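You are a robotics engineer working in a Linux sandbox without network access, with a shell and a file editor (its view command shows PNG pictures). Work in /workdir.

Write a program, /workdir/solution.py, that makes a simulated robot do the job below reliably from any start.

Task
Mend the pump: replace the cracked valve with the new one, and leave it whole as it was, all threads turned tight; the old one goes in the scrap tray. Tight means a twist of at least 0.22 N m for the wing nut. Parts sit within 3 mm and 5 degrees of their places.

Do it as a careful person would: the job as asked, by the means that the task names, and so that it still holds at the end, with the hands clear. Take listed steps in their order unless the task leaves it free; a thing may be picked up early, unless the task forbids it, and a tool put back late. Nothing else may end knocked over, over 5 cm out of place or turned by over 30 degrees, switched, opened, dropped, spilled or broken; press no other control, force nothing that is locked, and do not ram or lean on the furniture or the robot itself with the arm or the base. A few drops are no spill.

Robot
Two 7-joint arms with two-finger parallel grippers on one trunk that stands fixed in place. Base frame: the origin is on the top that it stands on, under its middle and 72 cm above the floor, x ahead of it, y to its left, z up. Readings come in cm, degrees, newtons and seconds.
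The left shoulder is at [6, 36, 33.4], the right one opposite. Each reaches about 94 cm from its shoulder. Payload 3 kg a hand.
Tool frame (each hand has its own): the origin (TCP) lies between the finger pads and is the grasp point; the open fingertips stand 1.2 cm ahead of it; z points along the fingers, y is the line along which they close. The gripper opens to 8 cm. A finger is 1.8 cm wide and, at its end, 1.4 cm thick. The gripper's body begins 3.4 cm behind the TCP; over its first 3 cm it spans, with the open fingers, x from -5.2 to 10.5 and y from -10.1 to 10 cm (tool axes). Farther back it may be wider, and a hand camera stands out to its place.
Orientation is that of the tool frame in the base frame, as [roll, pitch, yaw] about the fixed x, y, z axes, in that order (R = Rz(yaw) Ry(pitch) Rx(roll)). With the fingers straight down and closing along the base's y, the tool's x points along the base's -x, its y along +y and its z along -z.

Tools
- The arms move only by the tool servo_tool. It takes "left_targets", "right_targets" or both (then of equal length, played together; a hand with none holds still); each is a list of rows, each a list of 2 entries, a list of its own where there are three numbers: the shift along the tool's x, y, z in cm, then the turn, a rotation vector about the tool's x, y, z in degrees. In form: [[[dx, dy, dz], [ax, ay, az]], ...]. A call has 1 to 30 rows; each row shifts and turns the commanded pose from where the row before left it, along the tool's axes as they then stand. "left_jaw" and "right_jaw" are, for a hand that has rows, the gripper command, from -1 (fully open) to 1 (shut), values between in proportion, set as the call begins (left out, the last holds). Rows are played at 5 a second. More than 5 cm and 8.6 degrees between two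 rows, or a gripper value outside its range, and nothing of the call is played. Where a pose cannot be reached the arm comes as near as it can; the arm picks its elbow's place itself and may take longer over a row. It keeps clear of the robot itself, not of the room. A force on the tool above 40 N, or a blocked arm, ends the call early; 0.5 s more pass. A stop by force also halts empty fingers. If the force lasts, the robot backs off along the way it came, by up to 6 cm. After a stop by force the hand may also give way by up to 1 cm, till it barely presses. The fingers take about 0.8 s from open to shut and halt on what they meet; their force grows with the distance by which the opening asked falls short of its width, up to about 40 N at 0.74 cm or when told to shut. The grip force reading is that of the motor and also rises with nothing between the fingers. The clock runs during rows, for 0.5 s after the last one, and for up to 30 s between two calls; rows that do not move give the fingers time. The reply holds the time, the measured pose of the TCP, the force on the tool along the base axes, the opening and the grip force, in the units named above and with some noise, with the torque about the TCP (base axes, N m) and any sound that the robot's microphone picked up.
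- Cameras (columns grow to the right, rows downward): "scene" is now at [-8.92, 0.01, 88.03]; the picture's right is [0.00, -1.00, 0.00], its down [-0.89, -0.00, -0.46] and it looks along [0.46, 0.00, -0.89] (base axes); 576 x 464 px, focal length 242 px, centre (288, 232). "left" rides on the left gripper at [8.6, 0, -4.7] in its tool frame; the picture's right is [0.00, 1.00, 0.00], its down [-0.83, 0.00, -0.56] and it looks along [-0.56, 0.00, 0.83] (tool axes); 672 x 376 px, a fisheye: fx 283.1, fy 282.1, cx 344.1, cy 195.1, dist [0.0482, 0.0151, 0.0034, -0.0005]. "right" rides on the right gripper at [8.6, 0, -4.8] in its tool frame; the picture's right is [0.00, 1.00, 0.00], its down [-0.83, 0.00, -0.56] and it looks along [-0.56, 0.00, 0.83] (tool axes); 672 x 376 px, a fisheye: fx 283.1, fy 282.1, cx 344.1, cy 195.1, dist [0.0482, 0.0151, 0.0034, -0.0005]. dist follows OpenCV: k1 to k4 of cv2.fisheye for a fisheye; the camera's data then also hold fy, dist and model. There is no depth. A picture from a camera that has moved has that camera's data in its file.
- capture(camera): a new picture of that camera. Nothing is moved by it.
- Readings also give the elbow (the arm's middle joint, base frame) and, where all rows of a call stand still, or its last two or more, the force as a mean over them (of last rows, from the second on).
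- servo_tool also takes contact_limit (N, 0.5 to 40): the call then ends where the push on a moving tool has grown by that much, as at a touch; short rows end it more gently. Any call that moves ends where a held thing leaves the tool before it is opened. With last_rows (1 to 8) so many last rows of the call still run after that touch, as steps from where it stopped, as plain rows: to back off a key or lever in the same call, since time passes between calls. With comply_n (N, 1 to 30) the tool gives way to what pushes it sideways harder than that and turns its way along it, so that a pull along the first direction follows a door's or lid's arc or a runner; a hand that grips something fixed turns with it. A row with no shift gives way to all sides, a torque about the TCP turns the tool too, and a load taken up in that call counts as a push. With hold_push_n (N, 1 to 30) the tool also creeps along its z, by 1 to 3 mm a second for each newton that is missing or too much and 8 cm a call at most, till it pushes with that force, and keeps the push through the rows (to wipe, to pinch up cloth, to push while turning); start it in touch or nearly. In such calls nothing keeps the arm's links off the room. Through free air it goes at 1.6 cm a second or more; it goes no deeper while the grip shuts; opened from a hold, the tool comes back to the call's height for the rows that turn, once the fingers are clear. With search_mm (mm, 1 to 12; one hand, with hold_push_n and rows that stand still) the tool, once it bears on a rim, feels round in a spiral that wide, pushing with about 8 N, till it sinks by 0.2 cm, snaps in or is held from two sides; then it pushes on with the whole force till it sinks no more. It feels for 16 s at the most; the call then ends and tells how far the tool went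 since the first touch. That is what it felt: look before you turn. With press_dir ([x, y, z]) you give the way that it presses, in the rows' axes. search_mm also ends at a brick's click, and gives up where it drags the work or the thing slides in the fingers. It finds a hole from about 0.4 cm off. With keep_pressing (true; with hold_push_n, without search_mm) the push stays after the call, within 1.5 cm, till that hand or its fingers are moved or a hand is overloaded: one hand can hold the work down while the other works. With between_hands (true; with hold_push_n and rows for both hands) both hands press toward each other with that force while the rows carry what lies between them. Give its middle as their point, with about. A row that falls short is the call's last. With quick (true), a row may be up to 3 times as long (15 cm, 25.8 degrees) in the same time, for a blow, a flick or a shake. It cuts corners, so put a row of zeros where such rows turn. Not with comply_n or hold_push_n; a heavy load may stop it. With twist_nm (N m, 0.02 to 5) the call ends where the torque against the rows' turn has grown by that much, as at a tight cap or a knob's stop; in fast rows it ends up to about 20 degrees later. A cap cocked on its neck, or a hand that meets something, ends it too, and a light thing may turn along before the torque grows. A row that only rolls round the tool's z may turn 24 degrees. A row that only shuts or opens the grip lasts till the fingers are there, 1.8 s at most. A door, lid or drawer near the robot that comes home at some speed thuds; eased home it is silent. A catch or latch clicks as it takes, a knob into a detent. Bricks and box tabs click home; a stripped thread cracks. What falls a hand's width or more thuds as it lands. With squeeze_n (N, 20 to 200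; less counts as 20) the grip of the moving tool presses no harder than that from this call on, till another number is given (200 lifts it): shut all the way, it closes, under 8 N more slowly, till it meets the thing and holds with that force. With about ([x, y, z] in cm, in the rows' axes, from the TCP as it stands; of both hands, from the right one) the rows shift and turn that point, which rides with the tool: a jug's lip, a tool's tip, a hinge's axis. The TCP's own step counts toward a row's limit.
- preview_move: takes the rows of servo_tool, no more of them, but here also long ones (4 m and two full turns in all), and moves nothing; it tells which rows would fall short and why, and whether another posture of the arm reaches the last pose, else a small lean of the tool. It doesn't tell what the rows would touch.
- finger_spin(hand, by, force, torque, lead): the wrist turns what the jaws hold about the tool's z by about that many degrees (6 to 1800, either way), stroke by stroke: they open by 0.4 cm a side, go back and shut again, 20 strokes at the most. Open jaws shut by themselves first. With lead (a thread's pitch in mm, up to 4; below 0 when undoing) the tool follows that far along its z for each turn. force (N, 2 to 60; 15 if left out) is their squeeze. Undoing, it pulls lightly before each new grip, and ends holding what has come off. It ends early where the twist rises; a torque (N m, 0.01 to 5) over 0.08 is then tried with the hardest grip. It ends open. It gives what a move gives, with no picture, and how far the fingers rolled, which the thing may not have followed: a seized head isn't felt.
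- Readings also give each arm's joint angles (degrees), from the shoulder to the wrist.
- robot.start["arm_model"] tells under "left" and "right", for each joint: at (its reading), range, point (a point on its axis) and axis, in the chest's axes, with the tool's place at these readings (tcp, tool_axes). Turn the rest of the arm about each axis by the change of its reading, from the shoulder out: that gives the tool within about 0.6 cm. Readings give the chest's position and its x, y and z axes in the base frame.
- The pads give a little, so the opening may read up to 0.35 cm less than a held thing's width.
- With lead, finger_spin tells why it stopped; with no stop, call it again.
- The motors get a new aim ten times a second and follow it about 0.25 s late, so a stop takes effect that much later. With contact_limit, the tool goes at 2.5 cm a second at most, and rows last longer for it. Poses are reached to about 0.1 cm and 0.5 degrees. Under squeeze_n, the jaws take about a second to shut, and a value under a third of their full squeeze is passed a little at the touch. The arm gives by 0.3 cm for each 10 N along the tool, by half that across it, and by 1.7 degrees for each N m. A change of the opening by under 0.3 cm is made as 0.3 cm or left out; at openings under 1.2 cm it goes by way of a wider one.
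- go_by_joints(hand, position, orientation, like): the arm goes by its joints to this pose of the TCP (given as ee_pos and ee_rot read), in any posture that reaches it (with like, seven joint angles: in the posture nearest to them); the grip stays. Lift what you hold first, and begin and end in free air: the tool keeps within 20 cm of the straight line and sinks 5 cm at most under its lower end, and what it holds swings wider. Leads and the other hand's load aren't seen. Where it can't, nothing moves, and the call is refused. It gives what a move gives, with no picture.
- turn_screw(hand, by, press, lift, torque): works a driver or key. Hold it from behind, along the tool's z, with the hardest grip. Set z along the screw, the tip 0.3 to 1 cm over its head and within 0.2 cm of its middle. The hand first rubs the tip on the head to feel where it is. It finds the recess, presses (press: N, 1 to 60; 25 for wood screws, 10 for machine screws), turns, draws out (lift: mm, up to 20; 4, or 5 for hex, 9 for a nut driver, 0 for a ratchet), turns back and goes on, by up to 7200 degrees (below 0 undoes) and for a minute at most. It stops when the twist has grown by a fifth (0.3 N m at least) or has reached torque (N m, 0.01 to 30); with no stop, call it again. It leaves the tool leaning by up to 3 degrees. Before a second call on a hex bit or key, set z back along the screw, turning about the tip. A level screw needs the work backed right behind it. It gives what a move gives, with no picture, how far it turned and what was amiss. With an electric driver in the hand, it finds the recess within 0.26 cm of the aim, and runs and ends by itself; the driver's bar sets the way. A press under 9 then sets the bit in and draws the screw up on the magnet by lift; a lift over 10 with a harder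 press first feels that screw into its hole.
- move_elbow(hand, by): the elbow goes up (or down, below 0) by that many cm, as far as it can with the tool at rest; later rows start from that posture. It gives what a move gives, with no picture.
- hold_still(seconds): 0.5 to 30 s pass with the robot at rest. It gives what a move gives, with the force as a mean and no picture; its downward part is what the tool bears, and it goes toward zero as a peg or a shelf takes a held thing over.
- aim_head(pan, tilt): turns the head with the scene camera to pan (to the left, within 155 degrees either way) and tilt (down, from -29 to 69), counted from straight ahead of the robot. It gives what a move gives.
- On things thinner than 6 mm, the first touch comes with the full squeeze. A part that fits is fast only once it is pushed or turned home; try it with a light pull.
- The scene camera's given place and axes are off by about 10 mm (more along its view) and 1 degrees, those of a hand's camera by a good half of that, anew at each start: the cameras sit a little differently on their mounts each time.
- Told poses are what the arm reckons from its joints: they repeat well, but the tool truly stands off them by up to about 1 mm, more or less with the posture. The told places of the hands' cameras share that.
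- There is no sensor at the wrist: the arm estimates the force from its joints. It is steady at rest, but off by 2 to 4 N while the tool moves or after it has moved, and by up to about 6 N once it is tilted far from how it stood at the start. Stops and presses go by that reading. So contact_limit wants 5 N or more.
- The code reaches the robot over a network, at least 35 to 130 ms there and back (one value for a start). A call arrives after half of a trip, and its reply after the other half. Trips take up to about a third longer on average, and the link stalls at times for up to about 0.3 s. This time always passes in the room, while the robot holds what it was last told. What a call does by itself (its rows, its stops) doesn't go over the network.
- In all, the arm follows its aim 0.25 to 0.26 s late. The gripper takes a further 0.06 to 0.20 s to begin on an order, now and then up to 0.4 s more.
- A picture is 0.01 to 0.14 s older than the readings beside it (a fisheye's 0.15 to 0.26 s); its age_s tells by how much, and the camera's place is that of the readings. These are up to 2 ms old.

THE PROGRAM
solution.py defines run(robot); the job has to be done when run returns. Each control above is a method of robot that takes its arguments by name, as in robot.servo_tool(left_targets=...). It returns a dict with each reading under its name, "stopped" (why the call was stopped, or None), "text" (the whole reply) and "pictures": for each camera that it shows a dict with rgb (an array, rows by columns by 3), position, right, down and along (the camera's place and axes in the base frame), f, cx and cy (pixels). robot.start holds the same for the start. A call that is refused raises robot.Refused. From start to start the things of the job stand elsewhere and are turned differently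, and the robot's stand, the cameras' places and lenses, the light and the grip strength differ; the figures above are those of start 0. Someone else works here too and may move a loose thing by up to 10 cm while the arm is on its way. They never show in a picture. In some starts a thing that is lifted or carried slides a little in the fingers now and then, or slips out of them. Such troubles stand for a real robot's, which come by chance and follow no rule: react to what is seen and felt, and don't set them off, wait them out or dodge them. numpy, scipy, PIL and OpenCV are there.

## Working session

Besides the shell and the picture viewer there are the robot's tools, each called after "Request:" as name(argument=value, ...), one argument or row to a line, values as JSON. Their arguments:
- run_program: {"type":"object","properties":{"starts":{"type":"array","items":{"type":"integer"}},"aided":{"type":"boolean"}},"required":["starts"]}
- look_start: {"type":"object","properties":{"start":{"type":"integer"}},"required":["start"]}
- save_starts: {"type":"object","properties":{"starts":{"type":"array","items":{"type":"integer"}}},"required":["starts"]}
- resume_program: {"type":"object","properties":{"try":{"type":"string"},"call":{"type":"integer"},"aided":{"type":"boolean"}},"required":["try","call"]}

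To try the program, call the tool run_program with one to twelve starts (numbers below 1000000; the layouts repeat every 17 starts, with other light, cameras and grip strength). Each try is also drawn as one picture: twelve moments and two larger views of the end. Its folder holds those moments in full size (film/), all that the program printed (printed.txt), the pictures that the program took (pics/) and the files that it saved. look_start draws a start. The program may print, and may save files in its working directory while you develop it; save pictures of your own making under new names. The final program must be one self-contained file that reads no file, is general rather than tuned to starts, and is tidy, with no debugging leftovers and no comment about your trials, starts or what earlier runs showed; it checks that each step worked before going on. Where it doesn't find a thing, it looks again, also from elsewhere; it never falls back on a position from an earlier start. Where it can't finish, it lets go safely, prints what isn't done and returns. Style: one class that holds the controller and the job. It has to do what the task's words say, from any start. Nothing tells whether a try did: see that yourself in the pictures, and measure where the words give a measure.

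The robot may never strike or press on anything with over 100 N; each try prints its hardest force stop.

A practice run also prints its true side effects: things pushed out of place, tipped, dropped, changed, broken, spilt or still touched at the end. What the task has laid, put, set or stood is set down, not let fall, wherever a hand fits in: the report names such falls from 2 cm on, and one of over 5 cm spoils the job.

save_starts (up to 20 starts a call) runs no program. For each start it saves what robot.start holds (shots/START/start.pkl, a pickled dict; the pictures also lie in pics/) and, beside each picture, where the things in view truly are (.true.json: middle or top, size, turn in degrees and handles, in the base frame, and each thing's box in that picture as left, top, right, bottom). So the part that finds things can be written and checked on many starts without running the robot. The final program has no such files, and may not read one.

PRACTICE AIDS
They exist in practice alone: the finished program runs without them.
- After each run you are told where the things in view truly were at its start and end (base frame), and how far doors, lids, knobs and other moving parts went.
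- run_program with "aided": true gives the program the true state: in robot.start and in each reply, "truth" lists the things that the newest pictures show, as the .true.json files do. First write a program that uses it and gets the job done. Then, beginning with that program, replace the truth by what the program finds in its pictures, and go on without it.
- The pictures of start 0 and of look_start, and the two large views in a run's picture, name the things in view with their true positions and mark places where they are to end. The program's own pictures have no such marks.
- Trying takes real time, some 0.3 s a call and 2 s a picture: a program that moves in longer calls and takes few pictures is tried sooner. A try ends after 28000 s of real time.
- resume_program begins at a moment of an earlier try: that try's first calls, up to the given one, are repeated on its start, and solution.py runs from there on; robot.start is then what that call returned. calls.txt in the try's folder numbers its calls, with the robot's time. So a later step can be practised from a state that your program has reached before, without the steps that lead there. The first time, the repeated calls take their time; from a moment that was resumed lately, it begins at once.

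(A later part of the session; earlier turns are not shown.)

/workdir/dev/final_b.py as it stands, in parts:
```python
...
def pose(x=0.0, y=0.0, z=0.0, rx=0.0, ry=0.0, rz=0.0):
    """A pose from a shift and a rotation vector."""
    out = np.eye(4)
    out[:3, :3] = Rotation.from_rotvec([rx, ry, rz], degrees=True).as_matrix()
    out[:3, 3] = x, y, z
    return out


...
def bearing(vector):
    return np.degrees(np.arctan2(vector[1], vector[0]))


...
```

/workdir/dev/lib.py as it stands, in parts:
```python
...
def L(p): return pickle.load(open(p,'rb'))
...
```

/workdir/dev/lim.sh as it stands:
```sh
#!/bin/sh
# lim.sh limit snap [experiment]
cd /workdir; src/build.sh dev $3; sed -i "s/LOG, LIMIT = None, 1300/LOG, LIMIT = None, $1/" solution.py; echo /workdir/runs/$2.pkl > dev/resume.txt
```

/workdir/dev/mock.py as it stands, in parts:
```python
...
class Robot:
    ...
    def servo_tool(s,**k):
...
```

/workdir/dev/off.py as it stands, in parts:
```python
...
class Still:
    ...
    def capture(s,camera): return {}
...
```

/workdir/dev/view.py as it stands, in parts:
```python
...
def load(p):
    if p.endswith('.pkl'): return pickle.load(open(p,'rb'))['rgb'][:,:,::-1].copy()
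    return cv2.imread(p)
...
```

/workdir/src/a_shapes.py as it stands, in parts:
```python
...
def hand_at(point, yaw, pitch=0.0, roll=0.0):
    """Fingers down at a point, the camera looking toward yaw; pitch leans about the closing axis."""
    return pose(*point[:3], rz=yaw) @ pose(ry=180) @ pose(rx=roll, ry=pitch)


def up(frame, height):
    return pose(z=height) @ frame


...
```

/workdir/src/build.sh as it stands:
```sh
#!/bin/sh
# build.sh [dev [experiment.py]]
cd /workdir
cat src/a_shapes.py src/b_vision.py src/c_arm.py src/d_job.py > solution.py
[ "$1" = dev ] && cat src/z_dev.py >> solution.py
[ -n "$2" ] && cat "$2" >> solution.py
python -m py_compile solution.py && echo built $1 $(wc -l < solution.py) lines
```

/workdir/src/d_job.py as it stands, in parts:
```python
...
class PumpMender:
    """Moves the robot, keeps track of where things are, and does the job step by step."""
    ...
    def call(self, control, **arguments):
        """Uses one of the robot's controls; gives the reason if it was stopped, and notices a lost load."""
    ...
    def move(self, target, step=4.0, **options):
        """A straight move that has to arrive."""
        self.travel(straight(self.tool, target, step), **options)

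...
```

View /workdir/dev/v.png

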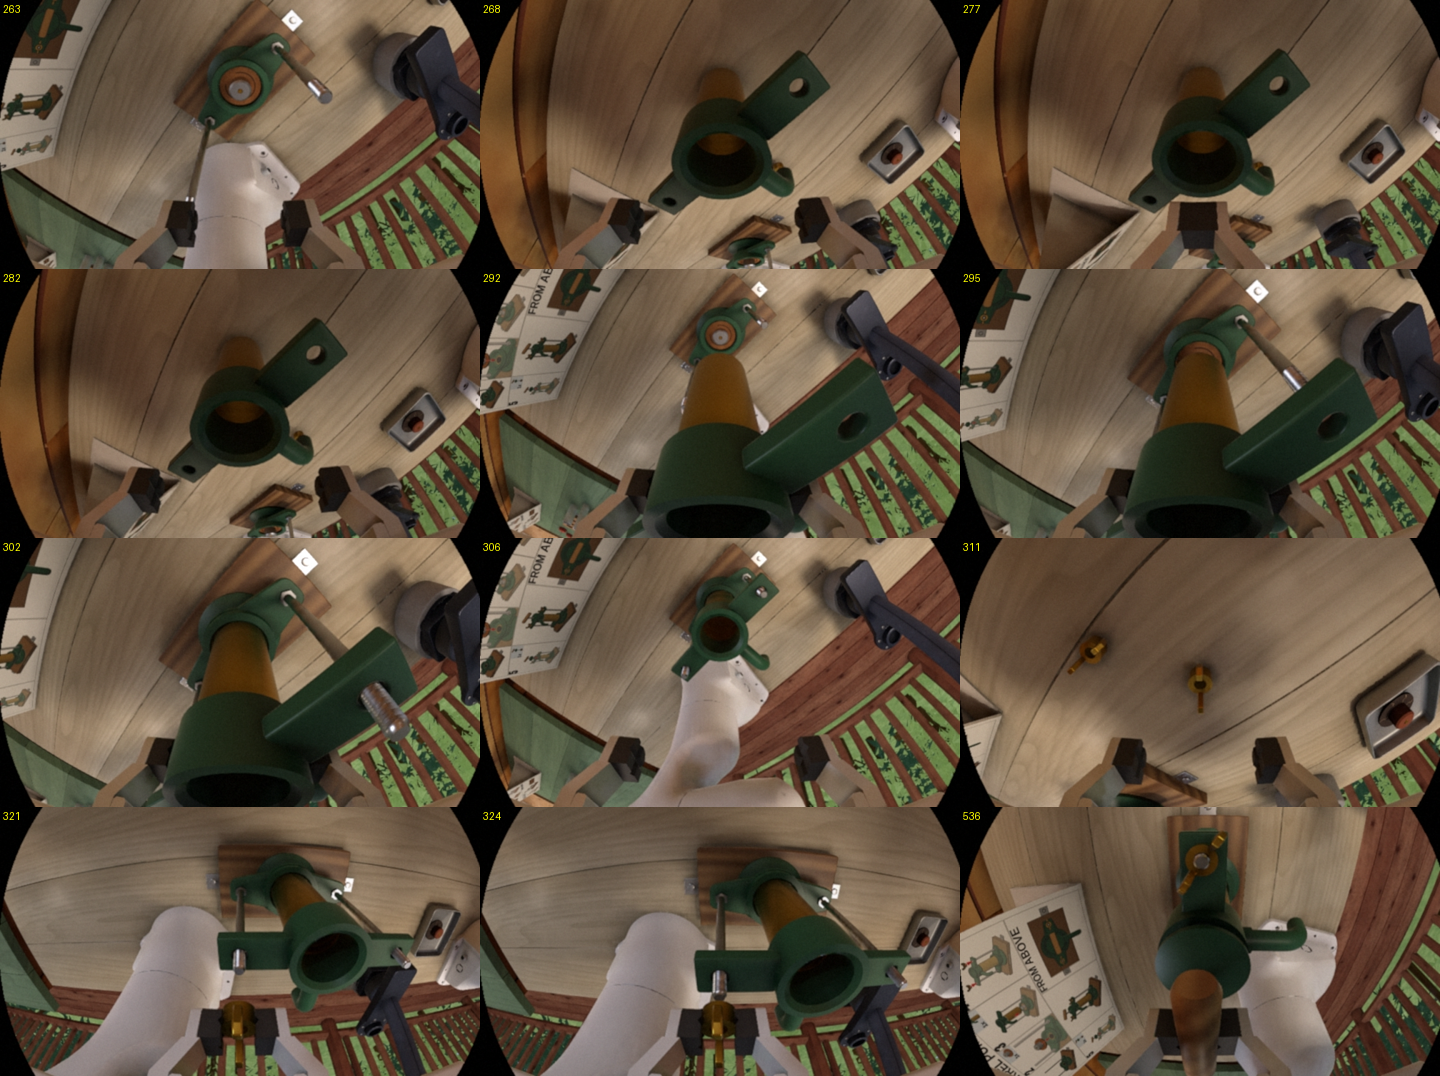

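```bash
cd /workdir; src/build.sh; awk 'length>120' solution.py | wc -l; export OMP_NUM_THREADS=1; python dev/mock.py 1 14 | cut -c1-80; cp solution.py dev/final_c.py
```

```text
built 1624 lines
0
1 ok 460 worst 0.8 reposes 16 qmax3 25 asides 4 none [] high 24/24/x42,28/21/x42
14 ok 545 worst 0.4 reposes 25 qmax3 35 asides 6 none ['pick', 'pick'] high 24/2
```

Request:
run_program(
  starts=[193,194,195,196,203,204,208,217,218,235,215,216],
)

```text
start 193: the program ran to its end; ended at 677 s after 481 calls; force stops 0; side effects: none; picture: runs/051_start193/film.png
truly, at the start (base frame, cm): new valve middle [19.5, -2.3, 1.1], turned -11.0 degrees; pump barrel middle [8.9, 15.0, 12.6], turned -90.0 degrees; pump plunger middle [12.0, 15.0, 17.9], turned -90.0 degrees; wing nut middle [12.0, 21.4, 20.1], turned -90.0 degrees; wing nut middle [12.0, 8.6, 20.1], turned -90.0 degrees; scrap top [4.0, -21.0, 0.4], turned 0.0 degrees; leaflet middle [29.4, 45.8, 13.3], turned -90.0 degrees
truly, at the end (base frame, cm): new valve middle [11.9, 15.1, 6.1], turned -92.0 degrees; pump barrel middle [8.9, 15.1, 12.7], turned -90.0 degrees; pump plunger middle [12.0, 15.0, 18.0], turned -89.0 degrees; wing nut middle [12.0, 21.4, 20.1], turned 127.0 degrees; wing nut middle [12.0, 8.6, 20.1], turned 88.0 degrees; cracked valve middle [4.1, -22.1, 1.5], turned -134.0 degrees; scrap top [4.0, -21.0, 0.4], turned 0.0 degrees
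Trying to put in the new valve: the fingers missed the new valve
The pump is mended.

start 194: the program ran to its end; ended at 646 s after 438 calls; force stops 0; side effects: none; picture: runs/051_start194/film.png
truly, at the start (base frame, cm): new valve middle [23.5, 7.5, 1.1], turned 129.0 degrees; pump barrel middle [8.9, 15.0, 12.6], turned -90.0 degrees; pump plunger middle [12.0, 15.0, 17.9], turned -90.0 degrees; wing nut middle [12.0, 21.4, 20.1], turned -90.0 degrees; wing nut middle [12.0, 8.6, 20.1], turned -90.0 degrees; scrap top [18.8, -12.4, 0.4], turned -47.0 degrees; leaflet middle [31.0, 51.7, 13.3], turned -89.0 degrees
truly, at the end (base frame, cm): new valve middle [12.0, 15.0, 6.1], turned -91.0 degrees; pump barrel middle [8.9, 15.0, 12.7], turned -91.0 degrees; pump plunger middle [12.1, 14.9, 18.0], turned -91.0 degrees; wing nut middle [12.0, 21.4, 20.1], turned 126.0 degrees; wing nut middle [12.0, 8.6, 20.1], turned 109.0 degrees; cracked valve middle [19.2, -12.2, 1.5], turned -142.0 degrees; scrap top [18.8, -12.4, 0.4], turned -47.0 degrees
The pump is mended.

start 195: the program ran to its end; ended at 742 s after 499 calls; force stops 0; side effects: none; picture: runs/051_start195/film.png
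truly, at the start (base frame, cm): new valve middle [17.4, -10.6, 1.1], turned -123.0 degrees; pump barrel middle [8.9, 15.0, 12.6], turned -90.0 degrees; pump plunger middle [12.0, 15.0, 17.9], turned -90.0 degrees; wing nut middle [12.0, 21.4, 20.1], turned -90.0 degrees; wing nut middle [12.0, 8.6, 20.1], turned -90.0 degrees; scrap top [4.0, -21.0, 0.4], turned 0.0 degrees; leaflet middle [36.1, 48.4, 13.3], turned -93.0 degrees
truly, at the end (base frame, cm): pump barrel middle [8.9, 15.0, 12.7], turned -91.0 degrees; pump plunger middle [12.1, 15.0, 17.9], turned -91.0 degrees; wing nut middle [12.0, 21.4, 20.1], turned 135.0 degrees; wing nut middle [12.0, 8.6, 20.1], turned 67.0 degrees; cracked valve middle [3.7, -21.8, 1.5], turned -149.0 degrees; scrap top [4.0, -21.0, 0.4], turned 0.0 degrees
Trying to take out the plunger: the plunger slipped out of the fingers
The pump is mended.

start 196: the program ran to its end; ended at 646 s after 454 calls; force stops 0; side effects: none; picture: runs/051_start196/film.png
truly, at the start (base frame, cm): new valve middle [22.7, 7.4, 1.1], turned -102.0 degrees; pump barrel middle [8.9, 15.0, 12.6], turned -90.0 degrees; pump plunger middle [12.0, 15.0, 17.9], turned -90.0 degrees; wing nut middle [12.0, 21.4, 20.1], turned -90.0 degrees; wing nut middle [12.0, 8.6, 20.1], turned -90.0 degrees; scrap top [4.0, -21.0, 0.4], turned 0.0 degrees; leaflet middle [30.5, 47.0, 13.3], turned -102.0 degrees
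truly, at the end (base frame, cm): new valve middle [12.0, 15.0, 6.1], turned -91.0 degrees; pump barrel middle [8.9, 15.0, 12.7], turned -90.0 degrees; pump plunger middle [12.1, 14.9, 18.0], turned -91.0 degrees; wing nut middle [12.0, 21.4, 20.1], turned 128.0 degrees; wing nut middle [12.0, 8.6, 20.1], turned 69.0 degrees; cracked valve middle [3.7, -21.6, 1.5], turned -153.0 degrees; scrap top [4.0, -21.0, 0.4], turned 0.0 degrees
The pump is mended.

start 203: the program ran to its end; ended at 700 s after 475 calls; force stops 0; side effects: none; picture: runs/051_start203/film.png
truly, at the start (base frame, cm): new valve middle [16.7, -3.5, 1.1], turned -153.0 degrees; pump barrel middle [8.9, 15.0, 12.6], turned -90.0 degrees; pump plunger middle [12.0, 15.0, 17.9], turned -90.0 degrees; wing nut middle [12.0, 21.4, 20.1], turned -90.0 degrees; wing nut middle [12.0, 8.6, 20.1], turned -90.0 degrees; scrap top [4.0, -21.0, 0.4], turned 0.0 degrees; leaflet middle [32.0, 42.5, 13.3], turned -89.0 degrees
truly, at the end (base frame, cm): new valve middle [11.9, 15.0, 6.1], turned -90.0 degrees; pump barrel middle [9.0, 15.1, 12.7], turned -91.0 degrees; pump plunger middle [12.1, 15.0, 18.0], turned -92.0 degrees; wing nut middle [12.0, 21.4, 20.1], turned 129.0 degrees; wing nut middle [12.0, 8.6, 20.1], turned 70.0 degrees; cracked valve middle [3.9, -20.5, 1.5], turned -149.0 degrees; scrap top [4.0, -21.0, 0.4], turned 0.0 degrees
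The pump is mended.

start 204: the program ran to its end; ended at 759 s after 493 calls; force stops 0; side effects: none; picture: runs/051_start204/film.png
truly, at the start (base frame, cm): new valve middle [11.8, -11.1, 1.1], turned -87.0 degrees; pump barrel middle [13.9, 10.0, 12.6], turned -90.0 degrees; pump plunger middle [17.0, 10.0, 17.9], turned -90.0 degrees; wing nut middle [17.0, 16.4, 20.1], turned -90.0 degrees; wing nut middle [17.0, 3.6, 20.1], turned -90.0 degrees; scrap top [21.5, -23.0, 0.4], turned -92.0 degrees; leaflet middle [47.8, 32.5, 13.3], turned -83.0 degrees
truly, at the end (base frame, cm): new valve middle [17.1, 10.0, 6.1], turned -91.0 degrees; pump barrel middle [14.0, 10.0, 12.7], turned -90.0 degrees; pump plunger middle [17.0, 9.9, 18.0], turned -90.0 degrees; wing nut middle [17.0, 16.4, 20.1], turned 134.0 degrees; wing nut middle [17.0, 3.6, 20.1], turned -107.0 degrees; cracked valve middle [21.2, -22.9, 1.5], turned 179.0 degrees; scrap top [21.5, -23.0, 0.4], turned -92.0 degrees
Trying to put in the far nut: the far nut slipped out of the fingers
The pump is mended.

start 208: the program ran to its end; ended at 672 s after 465 calls; force stops 0; side effects: none; picture: runs/051_start208/film.png
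truly, at the start (base frame, cm): new valve middle [21.8, -8.5, 1.1], turned -160.0 degrees; pump barrel middle [8.9, 5.0, 12.6], turned -90.0 degrees; pump plunger middle [12.0, 5.0, 17.9], turned -90.0 degrees; wing nut middle [12.0, 11.4, 20.1], turned -90.0 degrees; wing nut middle [12.0, -1.4, 20.1], turned -90.0 degrees; scrap top [20.4, -24.4, 0.4], turned -115.0 degrees
truly, at the end (base frame, cm): new valve middle [12.0, 4.9, 6.1], turned -90.0 degrees; pump barrel middle [9.0, 5.1, 12.7], turned -91.0 degrees; pump plunger middle [12.1, 5.1, 18.0], turned -90.0 degrees; wing nut middle [12.0, 11.4, 20.1], turned 50.0 degrees; wing nut middle [12.0, -1.4, 20.1], turned -97.0 degrees; cracked valve middle [21.1, -24.4, 1.5], turned 35.0 degrees; scrap top [20.4, -24.4, 0.4], turned -115.0 degrees
The pump is mended.

start 217: the program ran to its end; ended at 675 s after 454 calls; force stops 0; side effects: none; picture: runs/051_start217/film.png
truly, at the start (base frame, cm): new valve middle [9.6, 2.0, 1.1], turned -163.0 degrees; pump barrel middle [13.9, 20.0, 12.6], turned -90.0 degrees; pump plunger middle [17.0, 20.0, 17.9], turned -90.0 degrees; wing nut middle [17.0, 26.4, 20.1], turned -90.0 degrees; wing nut middle [17.0, 13.6, 20.1], turned -90.0 degrees; cracked valve middle [17.0, 20.0, 6.0], turned -90.0 degrees; scrap top [9.0, -16.0, 0.4], turned 0.0 degrees; leaflet middle [49.5, 39.9, 13.3], turned -93.0 degrees
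truly, at the end (base frame, cm): new valve middle [16.9, 20.1, 6.1], turned -90.0 degrees; pump barrel middle [13.9, 19.8, 12.7], turned -90.0 degrees; pump plunger middle [16.9, 19.8, 18.0], turned -90.0 degrees; wing nut middle [17.0, 26.4, 20.1], turned 155.0 degrees; wing nut middle [17.0, 13.6, 20.1], turned -87.0 degrees; cracked valve middle [9.1, -15.4, 1.5], turned -143.0 degrees; scrap top [9.0, -16.0, 0.4], turned 0.0 degrees
The pump is mended.

start 218: the program ran to its end; ended at 1545 s after 794 calls; force stops 0; side effects: none; picture: runs/051_start218/film.png
truly, at the start (base frame, cm): new valve middle [0.3, 22.4, 1.1], turned -159.0 degrees; pump barrel middle [8.9, 15.0, 12.6], turned -90.0 degrees; pump plunger middle [12.0, 15.0, 17.9], turned -90.0 degrees; wing nut middle [12.0, 21.4, 20.1], turned -90.0 degrees; wing nut middle [12.0, 8.6, 20.1], turned -90.0 degrees; scrap top [17.1, -4.4, 0.4], turned -5.0 degrees; leaflet middle [33.8, 37.0, 13.3], turned -74.0 degrees
truly, at the end (base frame, cm): pump barrel middle [8.9, 14.9, 12.7], turned -91.0 degrees; pump plunger middle [12.0, 14.8, 18.0], turned -91.0 degrees; wing nut middle [12.0, 21.4, 20.1], turned 121.0 degrees; wing nut middle [12.0, 8.6, 20.1], turned 102.0 degrees; cracked valve middle [16.9, -4.1, 1.5], turned -82.0 degrees; scrap top [17.1, -4.4, 0.4], turned -5.0 degrees
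Trying to put in the barrel: the barrel does not stay where it is put
Trying to put in the barrel: the barrel slipped out of the fingers
Trying to put in the barrel: the barrel slipped out of the fingers
Trying to put in the plunger: the plunger slipped out of the fingers
The pump is mended.

start 235: the program ran to its end; ended at 847 s after 535 calls; force stops 0; side effects: none; picture: runs/051_start235/film.png
truly, at the start (base frame, cm): new valve middle [0.3, 22.4, 1.1], turned -159.0 degrees; pump barrel middle [8.9, 15.0, 12.6], turned -90.0 degrees; pump plunger middle [12.0, 15.0, 17.9], turned -90.0 degrees; wing nut middle [12.0, 21.4, 20.1], turned -90.0 degrees; wing nut middle [12.0, 8.6, 20.1], turned -90.0 degrees; scrap top [17.1, -4.4, 0.4], turned -5.0 degrees; leaflet middle [33.8, 37.0, 13.3], turned -74.0 degrees
truly, at the end (base frame, cm): new valve middle [12.1, 15.0, 6.1], turned -92.0 degrees; pump barrel middle [8.9, 14.9, 12.7], turned -91.0 degrees; pump plunger middle [11.9, 14.9, 18.0], turned -90.0 degrees; wing nut middle [12.0, 21.4, 20.1], turned 133.0 degrees; wing nut middle [12.0, 8.6, 20.1], turned 67.0 degrees; cracked valve middle [17.4, -4.3, 1.5], turned -102.0 degrees; scrap top [17.1, -4.4, 0.4], turned -5.0 degrees
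The pump is mended.

start 215: the program ran to its end; ended at 655 s after 444 calls; force stops 0; side effects: none; picture: runs/051_start215/film.png
truly, at the start (base frame, cm): new valve middle [17.6, -2.7, 1.1], turned -81.0 degrees; pump barrel middle [13.9, 15.0, 12.6], turned -90.0 degrees; pump plunger middle [17.0, 15.0, 17.9], turned -90.0 degrees; wing nut middle [17.0, 21.4, 20.1], turned -90.0 degrees; wing nut middle [17.0, 8.6, 20.1], turned -90.0 degrees; scrap top [9.0, -21.0, 0.4], turned 0.0 degrees; leaflet middle [36.2, 50.6, 13.3], turned -75.0 degrees
truly, at the end (base frame, cm): new valve middle [17.0, 15.0, 6.1], turned -91.0 degrees; pump barrel middle [14.0, 15.0, 12.7], turned -90.0 degrees; pump plunger middle [17.0, 14.9, 18.0], turned -89.0 degrees; wing nut middle [17.0, 21.4, 20.1], turned 157.0 degrees; wing nut middle [17.0, 8.6, 20.1], turned -126.0 degrees; cracked valve middle [8.3, -21.3, 1.5], turned -129.0 degrees; scrap top [9.0, -21.0, 0.4], turned 0.0 degrees
The pump is mended.

start 216: the program ran to its end; ended at 852 s after 547 calls; force stops 0; side effects: none; picture: runs/051_start216/film.png
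truly, at the start (base frame, cm): new valve middle [30.5, 11.8, 1.1], turned 18.0 degrees; pump barrel middle [13.9, 20.0, 12.6], turned -90.0 degrees; pump plunger middle [17.0, 20.0, 17.9], turned -90.0 degrees; wing nut middle [17.0, 26.4, 20.1], turned -90.0 degrees; wing nut middle [17.0, 13.6, 20.1], turned -90.0 degrees; scrap top [9.0, -16.0, 0.4], turned 0.0 degrees; leaflet middle [42.8, 40.4, 13.3], turned -76.0 degrees
truly, at the end (base frame, cm): new valve middle [17.0, 20.1, 6.1], turned -90.0 degrees; pump barrel middle [14.0, 20.0, 12.7], turned -90.0 degrees; pump plunger middle [17.1, 19.9, 18.0], turned -90.0 degrees; wing nut middle [17.0, 26.4, 20.1], turned 157.0 degrees; wing nut middle [17.0, 13.6, 20.1], turned -89.0 degrees; cracked valve middle [9.0, -15.7, 1.5], turned -142.0 degrees; scrap top [9.0, -16.0, 0.4], turned 0.0 degrees
Trying to take out the near nut: the near nut slipped out of the fingers
Trying to put in the plunger: the plunger slipped out of the fingers
The pump is mended.
```

```bash
cd /workdir; cat > dev/sheet.py <<'E'
import sys,glob,os
from PIL import Image,ImageDraw
run=sys.argv[1]; lo,hi=int(sys.argv[2]),int(sys.argv[3]); step=int(sys.argv[4]) if len(sys.argv)>4 else 1
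fs=sorted((int(os.path.basename(f).split('_')[0]),f) for f in glob.glob(f'runs/{run}/pics/*_*.png') if 'left' not in f)
fs=[x for x in fs if lo<=x[0]<=hi][::step][:30]; cols=5 if len(fs)>16 else 4 if len(fs)>9 else 3; w=1500//cols; h=w*376//672
W=Image.new('RGB',(w*cols,h*((len(fs)+cols-1)//cols)))
for i,(n,f) in enumerate(fs):
    m=Image.open(f).resize((w,h)); ImageDraw.Draw(m).text((3,3),str(n),fill='yellow'); W.paste(m,(w*(i%cols),h*(i//cols)))
W.save('dev/v.png'); print([n for n,_ in fs])
E
python dev/sheet.py 051_start218 290 560
```

```text
[290, 295, 305, 308, 312, 316, 321, 327, 341, 346, 352, 362, 372, 377, 392, 397, 408, 413, 419, 435, 440, 449, 455, 463, 478, 483, 497, 502, 516, 521]
```

View /workdir/dev/v.png

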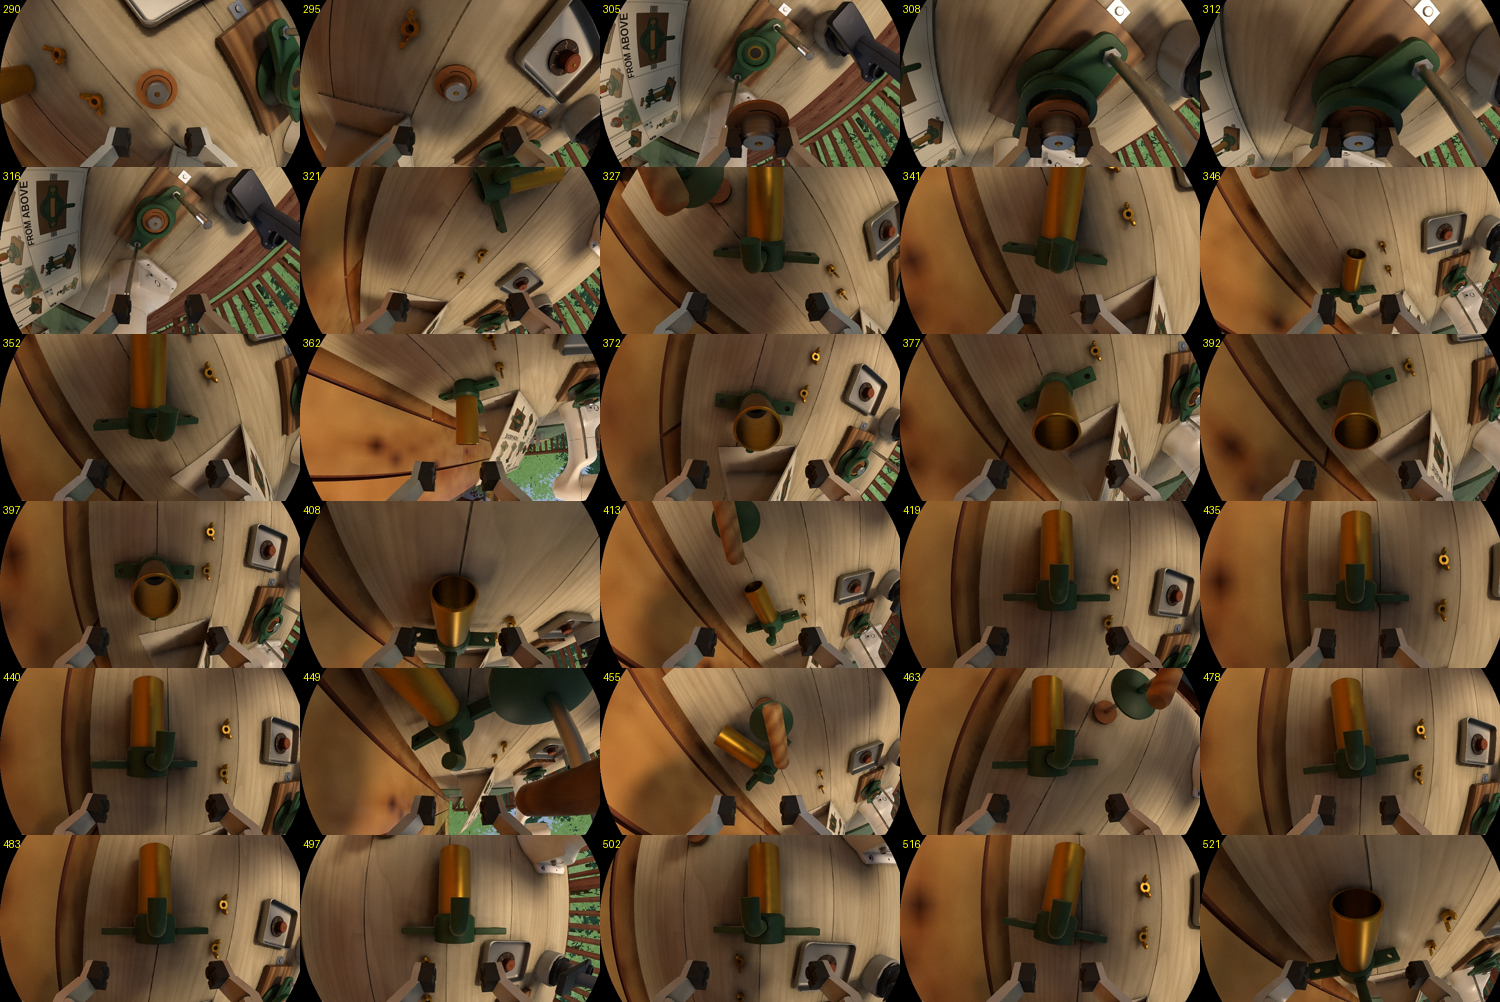

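```bash
cd /workdir; python dev/sheet.py 051_start218 175 322; ls runs/051_start218/film; sed -n 225,275p runs/051_start218/calls.txt | tr '\n' ';' | cut -c1-1500
```

```text
[177, 182, 193, 196, 202, 204, 210, 212, 252, 260, 267, 273, 283, 290, 295, 305, 308, 312, 316, 321]
00_0s.png
01_41s.png
02_90s.png
03_129s.png
04_205s.png
05_323s.png
06_499s.png
07_699s.png
08_866s.png
09_1034s.png
10_1277s.png
11_1545s.png
225 387.4 s preview_move;226 388.5 s hold_still;227 388.6 s capture;228 390.7 s preview_move;229 394.5 s servo_tool;230 396.1 s go_by_joints;231 396.2 s preview_move;232 397.3 s hold_still;233 397.4 s capture;234 398.7 s servo_tool;235 400.6 s servo_tool;236 401.8 s servo_tool;237 402.8 s servo_tool;238 411.0 s preview_move;239 417.2 s servo_tool;240 417.4 s preview_move;241 418.5 s hold_still;242 418.6 s capture;243 420.7 s servo_tool;244 422.1 s servo_tool;245 423.3 s servo_tool;246 424.6 s servo_tool;247 425.7 s hold_still;248 425.8 s capture;249 428.9 s preview_move;250 433.1 s servo_tool;251 433.2 s preview_move;252 434.4 s hold_still;253 434.5 s capture;254 435.7 s servo_tool;255 437.5 s servo_tool;256 439.0 s servo_tool;257 440.0 s servo_tool;258 440.6 s preview_move;259 443.4 s servo_tool;260 443.5 s preview_move;261 444.6 s hold_still;262 444.8 s capture;263 447.2 s servo_tool;264 448.4 s hold_still;265 448.5 s capture;266 449.6 s servo_tool;267 451.7 s servo_tool;268 452.8 s hold_still;269 452.9 s capture;270 454.1 s servo_tool;271 456.5 s servo_tool;272 457.6 s hold_still;273 457.8 s capture;274 458.4 s preview_move;275 462.4 s servo_tool;
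```

View /workdir/dev/v.png

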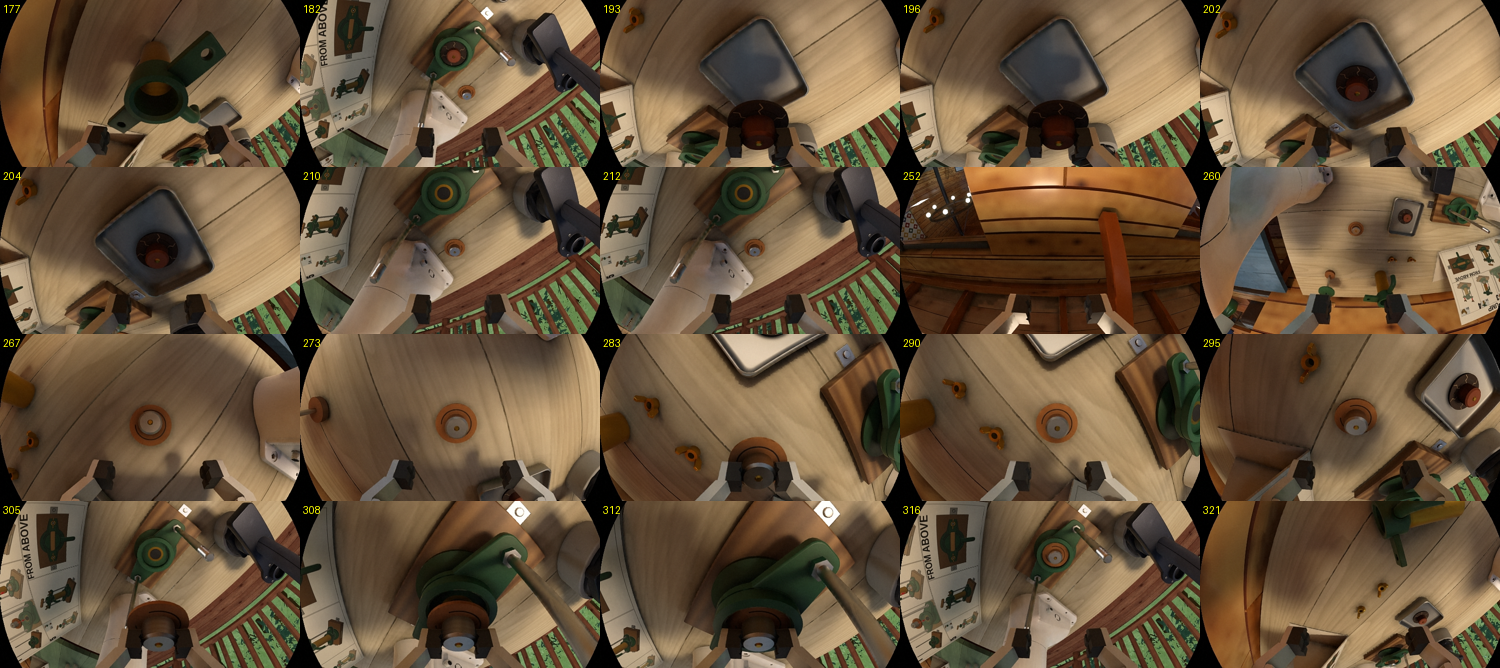

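```bash
cd /workdir; dev/lim.sh 1700 none
```

```text
built dev 1724 lines
```

Request:
run_program(
  starts=[218],
  aided=true,
)

```text
start 218: the program ran to its end; ended at 810 s after 511 calls; force stops 0; side effects: none; picture: runs/052_start218/film.png
truly, at the start (base frame, cm): new valve middle [0.3, 22.4, 1.1], turned -159.0 degrees; pump barrel middle [8.9, 15.0, 12.6], turned -90.0 degrees; pump plunger middle [12.0, 15.0, 17.9], turned -90.0 degrees; wing nut middle [12.0, 21.4, 20.1], turned -90.0 degrees; wing nut middle [12.0, 8.6, 20.1], turned -90.0 degrees; scrap top [17.1, -4.4, 0.4], turned -5.0 degrees; leaflet middle [33.8, 37.0, 13.3], turned -74.0 degrees
truly, at the end (base frame, cm): pump barrel middle [8.9, 15.0, 12.7], turned -91.0 degrees; pump plunger middle [12.0, 14.9, 18.0], turned -91.0 degrees; wing nut middle [12.0, 21.4, 20.1], turned 134.0 degrees; wing nut middle [12.0, 8.6, 20.1], turned 89.0 degrees; cracked valve middle [16.9, -4.1, 1.5], turned -82.0 degrees; scrap top [17.1, -4.4, 0.4], turned -5.0 degrees
The pump is mended.
```

```bash
cd /workdir; cat dev/s.sh; grep -E "^===|^!!!" runs/052_start218/log.txt | cut -c1-150
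```

```text
#!/bin/bash
# s.sh run "from step text" "to step text" [n] [w]: compact log between two step headings
awk -v a="=== $2" -v b="=== $3" 'on&&index($0,b)==1{exit} index($0,a)==1{on=1} on' /workdir/runs/$1/log.txt | grep -v "locate\|pump \[\|hold_still\|load exp\|go_by\|set_jaws<\|move<rise" | sed -e 's/ scrap\[.*//; s/, /,/g; s/  */ /g; s/ g[0-9.]* q\[[^]]*\]//; s/.right_jaw.: /jaw/; s/.contact_limit.: /lim/; s/ cpu [0-9.]*//; s/approach<approach<//; s/stops so far.*//; s/(right hand)//; s/the commanded.*//' | awk -v k="${K:-nut}" '/^ view_/{o=" " $1; for(i=3;i<=NF;i++) if(index($i,k)==1) o=o " " $i; print o; next} {print}' | head -${4:-40} | cut -c1-${5:-150}
=== find the things (snap_0) t=0.0 cpu=1
=== take out the plunger (snap_18) t=22.6 cpu=8
=== take out the near nut (snap_39) t=57.7 cpu=11
=== take out the far nut (snap_83) t=130.5 cpu=15
=== take out the barrel (snap_125) t=198.7 cpu=20
=== scrap the old valve (snap_146) t=231.5 cpu=25
=== put in the new valve (snap_169) t=265.3 cpu=30
=== put in the barrel (snap_281) t=461.5 cpu=77
=== put in the far nut (snap_308) t=499.6 cpu=84
=== run the far nut down (snap_335) t=529.9 cpu=88
=== put in the near nut (snap_355) t=591.6 cpu=90
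=== run the near nut down (snap_380) t=620.1 cpu=92
=== tighten the near nut (snap_402) t=681.0 cpu=93
=== tighten the far nut (snap_430) t=713.3 cpu=95
=== tighten the near nut (snap_450) t=736.6 cpu=96
=== put in the plunger (snap_468) t=756.5 cpu=97
=== clear the hand (snap_510) t=808.5 cpu=102
```

```bash
cd /workdir; K=barrel dev/s.sh 052_start218 "put in the new" "put in the far" 200 170 | tail -62; python -c "
import json
for n in (177,260,283,290,295,305,321):
    d=json.load(open(f'runs/051_start218/pics/{n}_right.json')); print(n,{k:d[k] for k in d if k in('position','right','along','t')})"
```

```text
 sight new valve [ 16.98 -18.98 0. ] yaw 119 tilt 0 
#236 399.1 pick 17 {jaw-0.75} p[18.79,-16.61,7.57] r[-179.9,-30.2,-126.7] F[0.7,0.2,2.2] Tz0.15 w6.98 
 reach [ 16.98 -18.98 2.35] yaw 53 lean [-0. 30.] room 2.6 of 1267
 view_239 barrel[34.5,-8.6,7.3]/-100/0
 sight new valve [ 16.96 -18.97 0. ] yaw 120 tilt 0 
#240 401.9 move<take<pick 2 p[17.83,-17.76,4.9] r[-179.9,-30.1,-126.8] F[-0.5,-0.5,-1.1] Tz0.31 w6.98 
#241 403.7 take<pick<bring 3 {lim12} p[16.94,-18.99,2.44] r[179.6,-29.9,-126.0] F[-2.2,-0.2,0.5] Tz0.28 w6.98 
#242 404.9 take<pick<bring 1 {jaw1.0} p[16.95,-18.98,2.44] r[179.6,-29.9,-126.0] F[-2.3,-0.1,0.6] Tz0.27 w2.5 
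#245 416.1 reach 12 p[26.99,6.08,6.39] r[180.0,-29.9,-105.9] F[-0.9,-0.7,-1.2] Tz0.34 w2.5 
 reach [26.99 6.02 2.44] yaw 74 lean [-0.34 29.9 ] room 1.8 of 1620
 view_250 barrel[34.5,-8.6,7.3]/-100/0
 load moved in hand by [ 0.02 0.05 -0.02 -0.24 -0.04 -0.1 ]
#251 422.0 set_down<put_aside<insert 3 {lim15} p[27.0,6.06,3.43] r[179.9,-29.9,-106.0] F[-0.6,1.5,1.0] Tz0.31 w2.46 
#252 424.1 set_down<put_aside<insert 5 {lim6} p[27.08,6.06,2.59] r[180.0,-29.9,-105.5] F[1.3,0.4,1.1] Tz0.19 w2.5 STOP stopped in row 5 : the force on the tool changed by
#254 426.5 move<let_go<set_down 4 p[27.85,8.93,7.86] r[179.9,-29.9,-105.5] F[-0.5,-1.7,-0.3] Tz-0.01 w4.29 
 view_256 barrel[34.5,-8.6,7.3]/-100/0
 sight new valve [27.06 6.11 0. ] yaw 134 tilt 0 
#258 435.8 pick 21 {jaw-0.75} p[27.04,6.12,8.3] r[179.7,0.2,-10.3] F[-1.6,1.1,-1.3] Tz0.27 w6.98 
 reach [27.06 6.11 2.35] yaw 170 lean [-0. -0.] room 2.5 of 1267
 view_261 barrel[34.5,-8.6,7.3]/-100/0
 sight new valve [27.05 6.07 0. ] yaw 133 tilt 0 
#262 438.5 move<take<pick 2 p[27.08,6.07,5.38] r[-180.0,-0.3,-10.8] F[-1.3,-0.4,0.5] Tz0.19 w6.98 
#263 440.3 take<pick<bring 4 {lim12} p[27.08,6.09,2.31] r[-179.6,0.0,-10.8] F[-1.6,2.0,0.2] Tz0.16 w6.98 
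#264 441.7 take<pick<bring 1 {jaw1.0} p[27.07,6.07,2.27] r[-179.6,0.0,-10.8] F[-1.4,1.8,0.1] Tz0.17 w2.5 
#267 447.0 insert 13 p[11.89,14.93,24.26] r[-179.6,-0.1,-54.3] F[-2.2,0.9,-2.2] Tz0.16 w2.5 
 reach [11.95 14.96 7.27] yaw 126 lean [0.4 0. ] room 0.8 of 1
 view_270 barrel[34.5,-8.6,7.3]/-100/0
 load moved in hand by [ 0. 0.06 -0.01 -0.28 -0.32 -0.31]
#271 451.0 move<lower<insert 8 p[11.94,15.04,9.1] r[-179.6,-0.1,-54.2] F[-1.0,0.6,0.2] Tz0.09 w2.5 
 view_273 barrel[34.5,-8.6,7.3]/-100/0
 load moved in hand by [ 0.03 0. -0.02 0.25 0.24 -0.34]
#274 453.3 move<settle<lower 1 p[12.01,15.03,8.59] r[-179.1,-0.3,-55.1] F[-1.7,0.1,0.5] Tz0.15 w2.5 
#275 455.1 lower<insert<bring 6 {lim7} p[12.0,15.05,7.29] r[-179.6,-0.1,-55.1] F[-2.7,1.1,2.2] Tz0.11 w2.5 
 view_277 barrel[34.5,-8.6,7.3]/-100/0
 load moved in hand by [ 0. 0.01 0.01 0.01 -0.21 -0.18]
#279 460.4 move<let_go<lower 9 p[11.95,14.91,24.12] r[-179.7,0.2,-54.7] F[0.0,-1.8,-0.6] Tz0.06 w4.29 
 view_281 barrel[34.5,-8.6,7.3]/-100/0
 seat new valve [ 0.04 0.03 -0.01 0.04 -0.07 -0.08]
=== put in the barrel (snap_281) t=461.5 cpu=77
#283 466.1 pick 14 {jaw-1.0} p[37.56,-9.19,18.91] r[179.9,-0.3,-58.1] F[-1.9,0.6,1.0] Tz0.18 w7.97 
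 reach [37.52 -9.19 12.9 ] yaw 122 lean [0. 0.] room 1.2 of 88
 view_286 barrel[34.5,-8.6,7.3]/-100/0
 sight barrel [37.53 -9.18 0. ] yaw 80 tilt 0 
#287 469.6 move<take<pick 2 p[37.49,-9.2,15.89] r[-180.0,0.2,-58.1] F[-0.9,1.3,0.0] Tz0.09 w7.97 
#288 471.5 take<pick<bring 3 {lim12} p[37.56,-9.16,12.9] r[-179.9,0.2,-58.1] F[-0.4,-1.5,0.6] Tz0.17 w7.97 
#289 473.2 take<pick<bring 1 {jaw1.0} p[37.57,-9.16,12.9] r[-179.9,0.2,-58.1] F[0.1,-1.3,0.7] Tz0.17 w6.14 
#292 478.8 insert 15 p[11.87,15.07,35.24] r[179.8,-0.1,-48.1] F[-1.4,-1.5,-4.3] Tz0.04 w6.14 
 reach [11.93 14.97 18.3 ] yaw 132 lean [ 0.1 -0.2] room 2.5 of 1
 view_295 barrel[8.9,15.0,29.6]/-90/0
 load moved in hand by [-0.01 0.08 0.02 0.02 -0.23 -0.16]
#296 483.8 move<lower<insert 7 p[11.98,15.09,21.68] r[-179.8,0.3,-48.1] F[-0.9,0.7,-6.9] Tz0.12 w6.14 
 view_298 barrel[8.9,15.1,16.1]/-90/0
 load moved in hand by [-0.01 -0. 0.04 0.19 0.17 0.07]
#299 487.4 move<settle<lower 1 p[12.02,15.01,21.17] r[-179.9,0.3,-48.1] F[-0.4,-0.2,-6.3] Tz0.05 w6.14 
#300 488.2 move<settle<lower 1 p[12.01,15.01,21.18] r[180.0,-0.3,-48.6] F[-0.3,1.7,-6.3] Tz0.19 w6.14 
#301 489.1 move<settle<lower 1 p[12.02,15.0,21.17] r[179.8,0.3,-48.1] F[-0.4,1.8,-5.8] Tz0.16 w6.14 
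#302 492.1 lower<insert<bring 12 {lim7} p[12.0,14.95,18.34] r[179.8,0.3,-48.1] F[-2.2,-0.1,-6.4] Tz0.18 w6.14 
 view_304 barrel[8.9,14.9,12.7]/-90/0
 load moved in hand by [ 0.01 0.01 -0. -0.05 -0.3 0.41]
#306 498.5 move<let_go<lower 9 p[12.08,14.93,35.39] r[179.8,0.3,-48.1] F[-0.5,-0.2,-1.4] Tz0.0 w7.94 
 view_308 barrel[8.9,14.9,12.7]/-90/0
 seat barrel [-0.11 -0.01 -0.01 -0.02 0.04 -0.02]
177 {'position': [47.15, -16.29, 23.78], 'right': [-0.8441, -0.5362, -0.0044], 'along': [-0.2959, 0.4729, -0.83]}
260 {'position': [5.44, -20.43, 38.68], 'right': [-0.0033, 1.0, -0.0025], 'along': [0.5619, -0.0002, -0.8272]}
283 {'position': [22.84, 1.09, 13.77], 'right': [-0.7668, 0.6418, -0.0045], 'along': [0.1629, 0.1878, -0.9686]}
290 {'position': [24.16, 2.59, 15.37], 'right': [-0.7671, 0.6415, -0.0044], 'along': [0.1621, 0.1872, -0.9688]}
295 {'position': [30.93, -1.66, 13.05], 'right': [-0.8889, -0.458, 0.0041], 'along': [-0.2615, 0.5002, -0.8255]}
305 {'position': [16.87, 8.02, 29.08], 'right': [-0.816, -0.578, -0.0023], 'along': [-0.3223, 0.4583, -0.8283]}
321 {'position': [47.09, -16.49, 23.61], 'right': [-0.8543, -0.5197, -0.0038], 'along': [-0.2899, 0.4828, -0.8264]}
```

```bash
cd /workdir; cat > solution.py <<'E'
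def show(r):
    print(r.get('t'), [(t['name'], t.get('centre'), round(t['yaw']), round(t.get('tilt', 0))) for t in r.get('truth', []) if 'barrel' in t['name'] or 'plunger' in t['name'] or 'new' in t['name']])
def run(robot):
    show(robot.start); show(robot.capture(camera='scene'))
    r = robot.servo_tool(right_targets=[[[0,0,-4],[0,0,0]]]*3); print(r['right_ee_pos']); show(robot.capture(camera='scene'))
E
```

```text
(no output)
```

Request:
resume_program(
  try="runs/051_start218",
  call=274,
  aided=true,
)

```text
start 218: the program ran to its end; ended at 460 s after 3 calls; force stops 0; side effects: none; picture: runs/053_start218/film.png
truly, at the start (base frame, cm): new valve middle [0.3, 22.4, 1.1], turned -159.0 degrees; pump barrel middle [8.9, 15.0, 12.6], turned -90.0 degrees; pump plunger middle [12.0, 15.0, 17.9], turned -90.0 degrees; wing nut middle [12.0, 21.4, 20.1], turned -90.0 degrees; wing nut middle [12.0, 8.6, 20.1], turned -90.0 degrees; scrap top [17.1, -4.4, 0.4], turned -5.0 degrees; leaflet middle [33.8, 37.0, 13.3], turned -74.0 degrees
truly, at the end (base frame, cm): new valve middle [12.0, 14.9, 6.1], turned -90.0 degrees; pump barrel middle [39.7, -8.5, 7.3], turned -100.0 degrees; pump plunger middle [42.1, -30.1, 8.1], turned -100.0 degrees; wing nut middle [33.9, -6.0, 1.2], turned 97.0 degrees; wing nut middle [34.0, 2.1, 1.2], turned 96.0 degrees; cracked valve middle [16.9, -4.1, 1.5], turned -82.0 degrees; scrap top [17.1, -4.4, 0.4], turned -5.0 degrees; scrap tray middle [17.1, -4.4, 1.1], turned -5.0 degrees; leaflet middle [33.8, 37.0, 13.3], turned -74.0 degrees
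458.4 [('new valve', [12.0, 14.9, 6.1], -90, 0), ('pump barrel', [39.7, -8.5, 7.3], -100, 0), ('pump plunger', [42.1, -30.1, 8.1], -100, 0)]
None [('pump barrel', [39.7, -8.5, 7.3], -100, 0)]
[11.92, 14.85, 36.38]
None [('pump barrel', [39.7, -8.5, 7.3], -100, 0), ('pump plunger', [42.1, -30.1, 8.1], -100, 0)]
```

```bash
cd /workdir; cat src/a_shapes.py src/b_vision.py src/c_arm.py src/d_job.py > solution.py; cat >> solution.py <<'E'
def show(r):
    print([(t['name'], t.get('centre'), round(t['yaw']), round(t.get('tilt', 0))) for t in r.get('truth', []) if 'barrel' in t['name'] or 'plunger' in t['name']])
def run(robot):
    m = PumpMender(robot)
    m.move(up(m.tool, 12))
    for p in ((27, 3, 36), (42.6, -9, 36), (42.6, -9, 28), (42.6, -9, 23), (42.6, -9, 18.9)):
        m.move(hand_at(p, 122)); m.call('hold_still', seconds=1); print(p); show(robot.capture(camera='right'))
E
```

```text
(no output)
```

Request:
resume_program(
  try="runs/051_start218",
  call=274,
  aided=true,
)

```text
start 218: the program ran to its end; ended at 475 s after 16 calls; force stops 0; side effects: none; picture: runs/054_start218/film.png
truly, at the start (base frame, cm): new valve middle [0.3, 22.4, 1.1], turned -159.0 degrees; pump barrel middle [8.9, 15.0, 12.6], turned -90.0 degrees; pump plunger middle [12.0, 15.0, 17.9], turned -90.0 degrees; wing nut middle [12.0, 21.4, 20.1], turned -90.0 degrees; wing nut middle [12.0, 8.6, 20.1], turned -90.0 degrees; scrap top [17.1, -4.4, 0.4], turned -5.0 degrees; leaflet middle [33.8, 37.0, 13.3], turned -74.0 degrees
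truly, at the end (base frame, cm): new valve middle [12.0, 14.9, 6.1], turned -90.0 degrees; pump barrel middle [39.4, -23.0, 5.9], turned -37.0 degrees; pump plunger middle [42.1, -30.1, 8.1], turned -100.0 degrees; wing nut middle [33.9, -6.0, 1.2], turned 97.0 degrees; wing nut middle [34.0, 2.1, 1.2], turned 96.0 degrees; cracked valve middle [16.9, -4.1, 1.5], turned -82.0 degrees; scrap top [17.1, -4.4, 0.4], turned -5.0 degrees; scrap tray middle [17.1, -4.4, 1.1], turned -5.0 degrees
(27, 3, 36)
[('pump barrel', [39.7, -8.5, 7.3], -100, 0)]
(42.6, -9, 36)
[('pump barrel', [39.7, -8.5, 7.3], -100, 0), ('pump plunger', [42.1, -30.1, 8.1], -100, 0)]
(42.6, -9, 28)
[('pump barrel', [39.7, -8.5, 7.3], -100, 0), ('pump plunger', [42.1, -30.1, 8.1], -100, 0)]
(42.6, -9, 23)
[('pump barrel', [39.7, -8.5, 7.3], -100, 0), ('pump plunger', [42.1, -30.1, 8.1], -100, 0)]
(42.6, -9, 18.9)
[('pump barrel', [39.4, -23.0, 5.9], -37, 87), ('pump plunger', [42.1, -30.1, 8.1], -100, 0)]
```

```bash
cd /workdir; cat > /tmp/e.py <<'E'
exec(open('/workdir/dev/lib.py').read())
s=L('/workdir/runs/052_start218/snap_281.pkl')
for k,v in s['places'].items(): print(k,v[:3,3],round(bearing(v[:3,0])))
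P=s['places']; P['barrel']=pose(42.7,-9,0,rz=80)
a,b=sorted(('near nut','far nut'),key=lambda n:P[n][1,3])
P[a]=pose(33.9,-6,0,rz=97); P[b]=pose(34,2.1,0,rz=96); P['plunger']=pose(42.1,-30.1,0,rz=80)
s['parked']=[(n,P[n]) for n in ('plunger','near nut','far nut','barrel')]; s['n']=274
pickle.dump(s,open('/workdir/runs/051_start218/snap_274.pkl','wb'))
E
python /tmp/e.py; dev/lim.sh 1150 051_start218/snap_274
```

```text
board [11.92 14.98 -0.  ] 90
foot [11.92 14.98 -0.  ] 90
leaflet [33.64 36.83  0.  ] 106
tray [16.64 -4.29  0.  ] -5
plunger [ 42.08 -29.98   0.  ] 80
near nut [34.    1.99  0.  ] 80
far nut [40.96 -2.02  0.  ] 83
barrel [37.52 -9.19  0.  ] 80
old valve [16.82 -4.13  0.4 ] 98
new valve [11.9  15.01  4.99] 90
built dev 1724 lines
```

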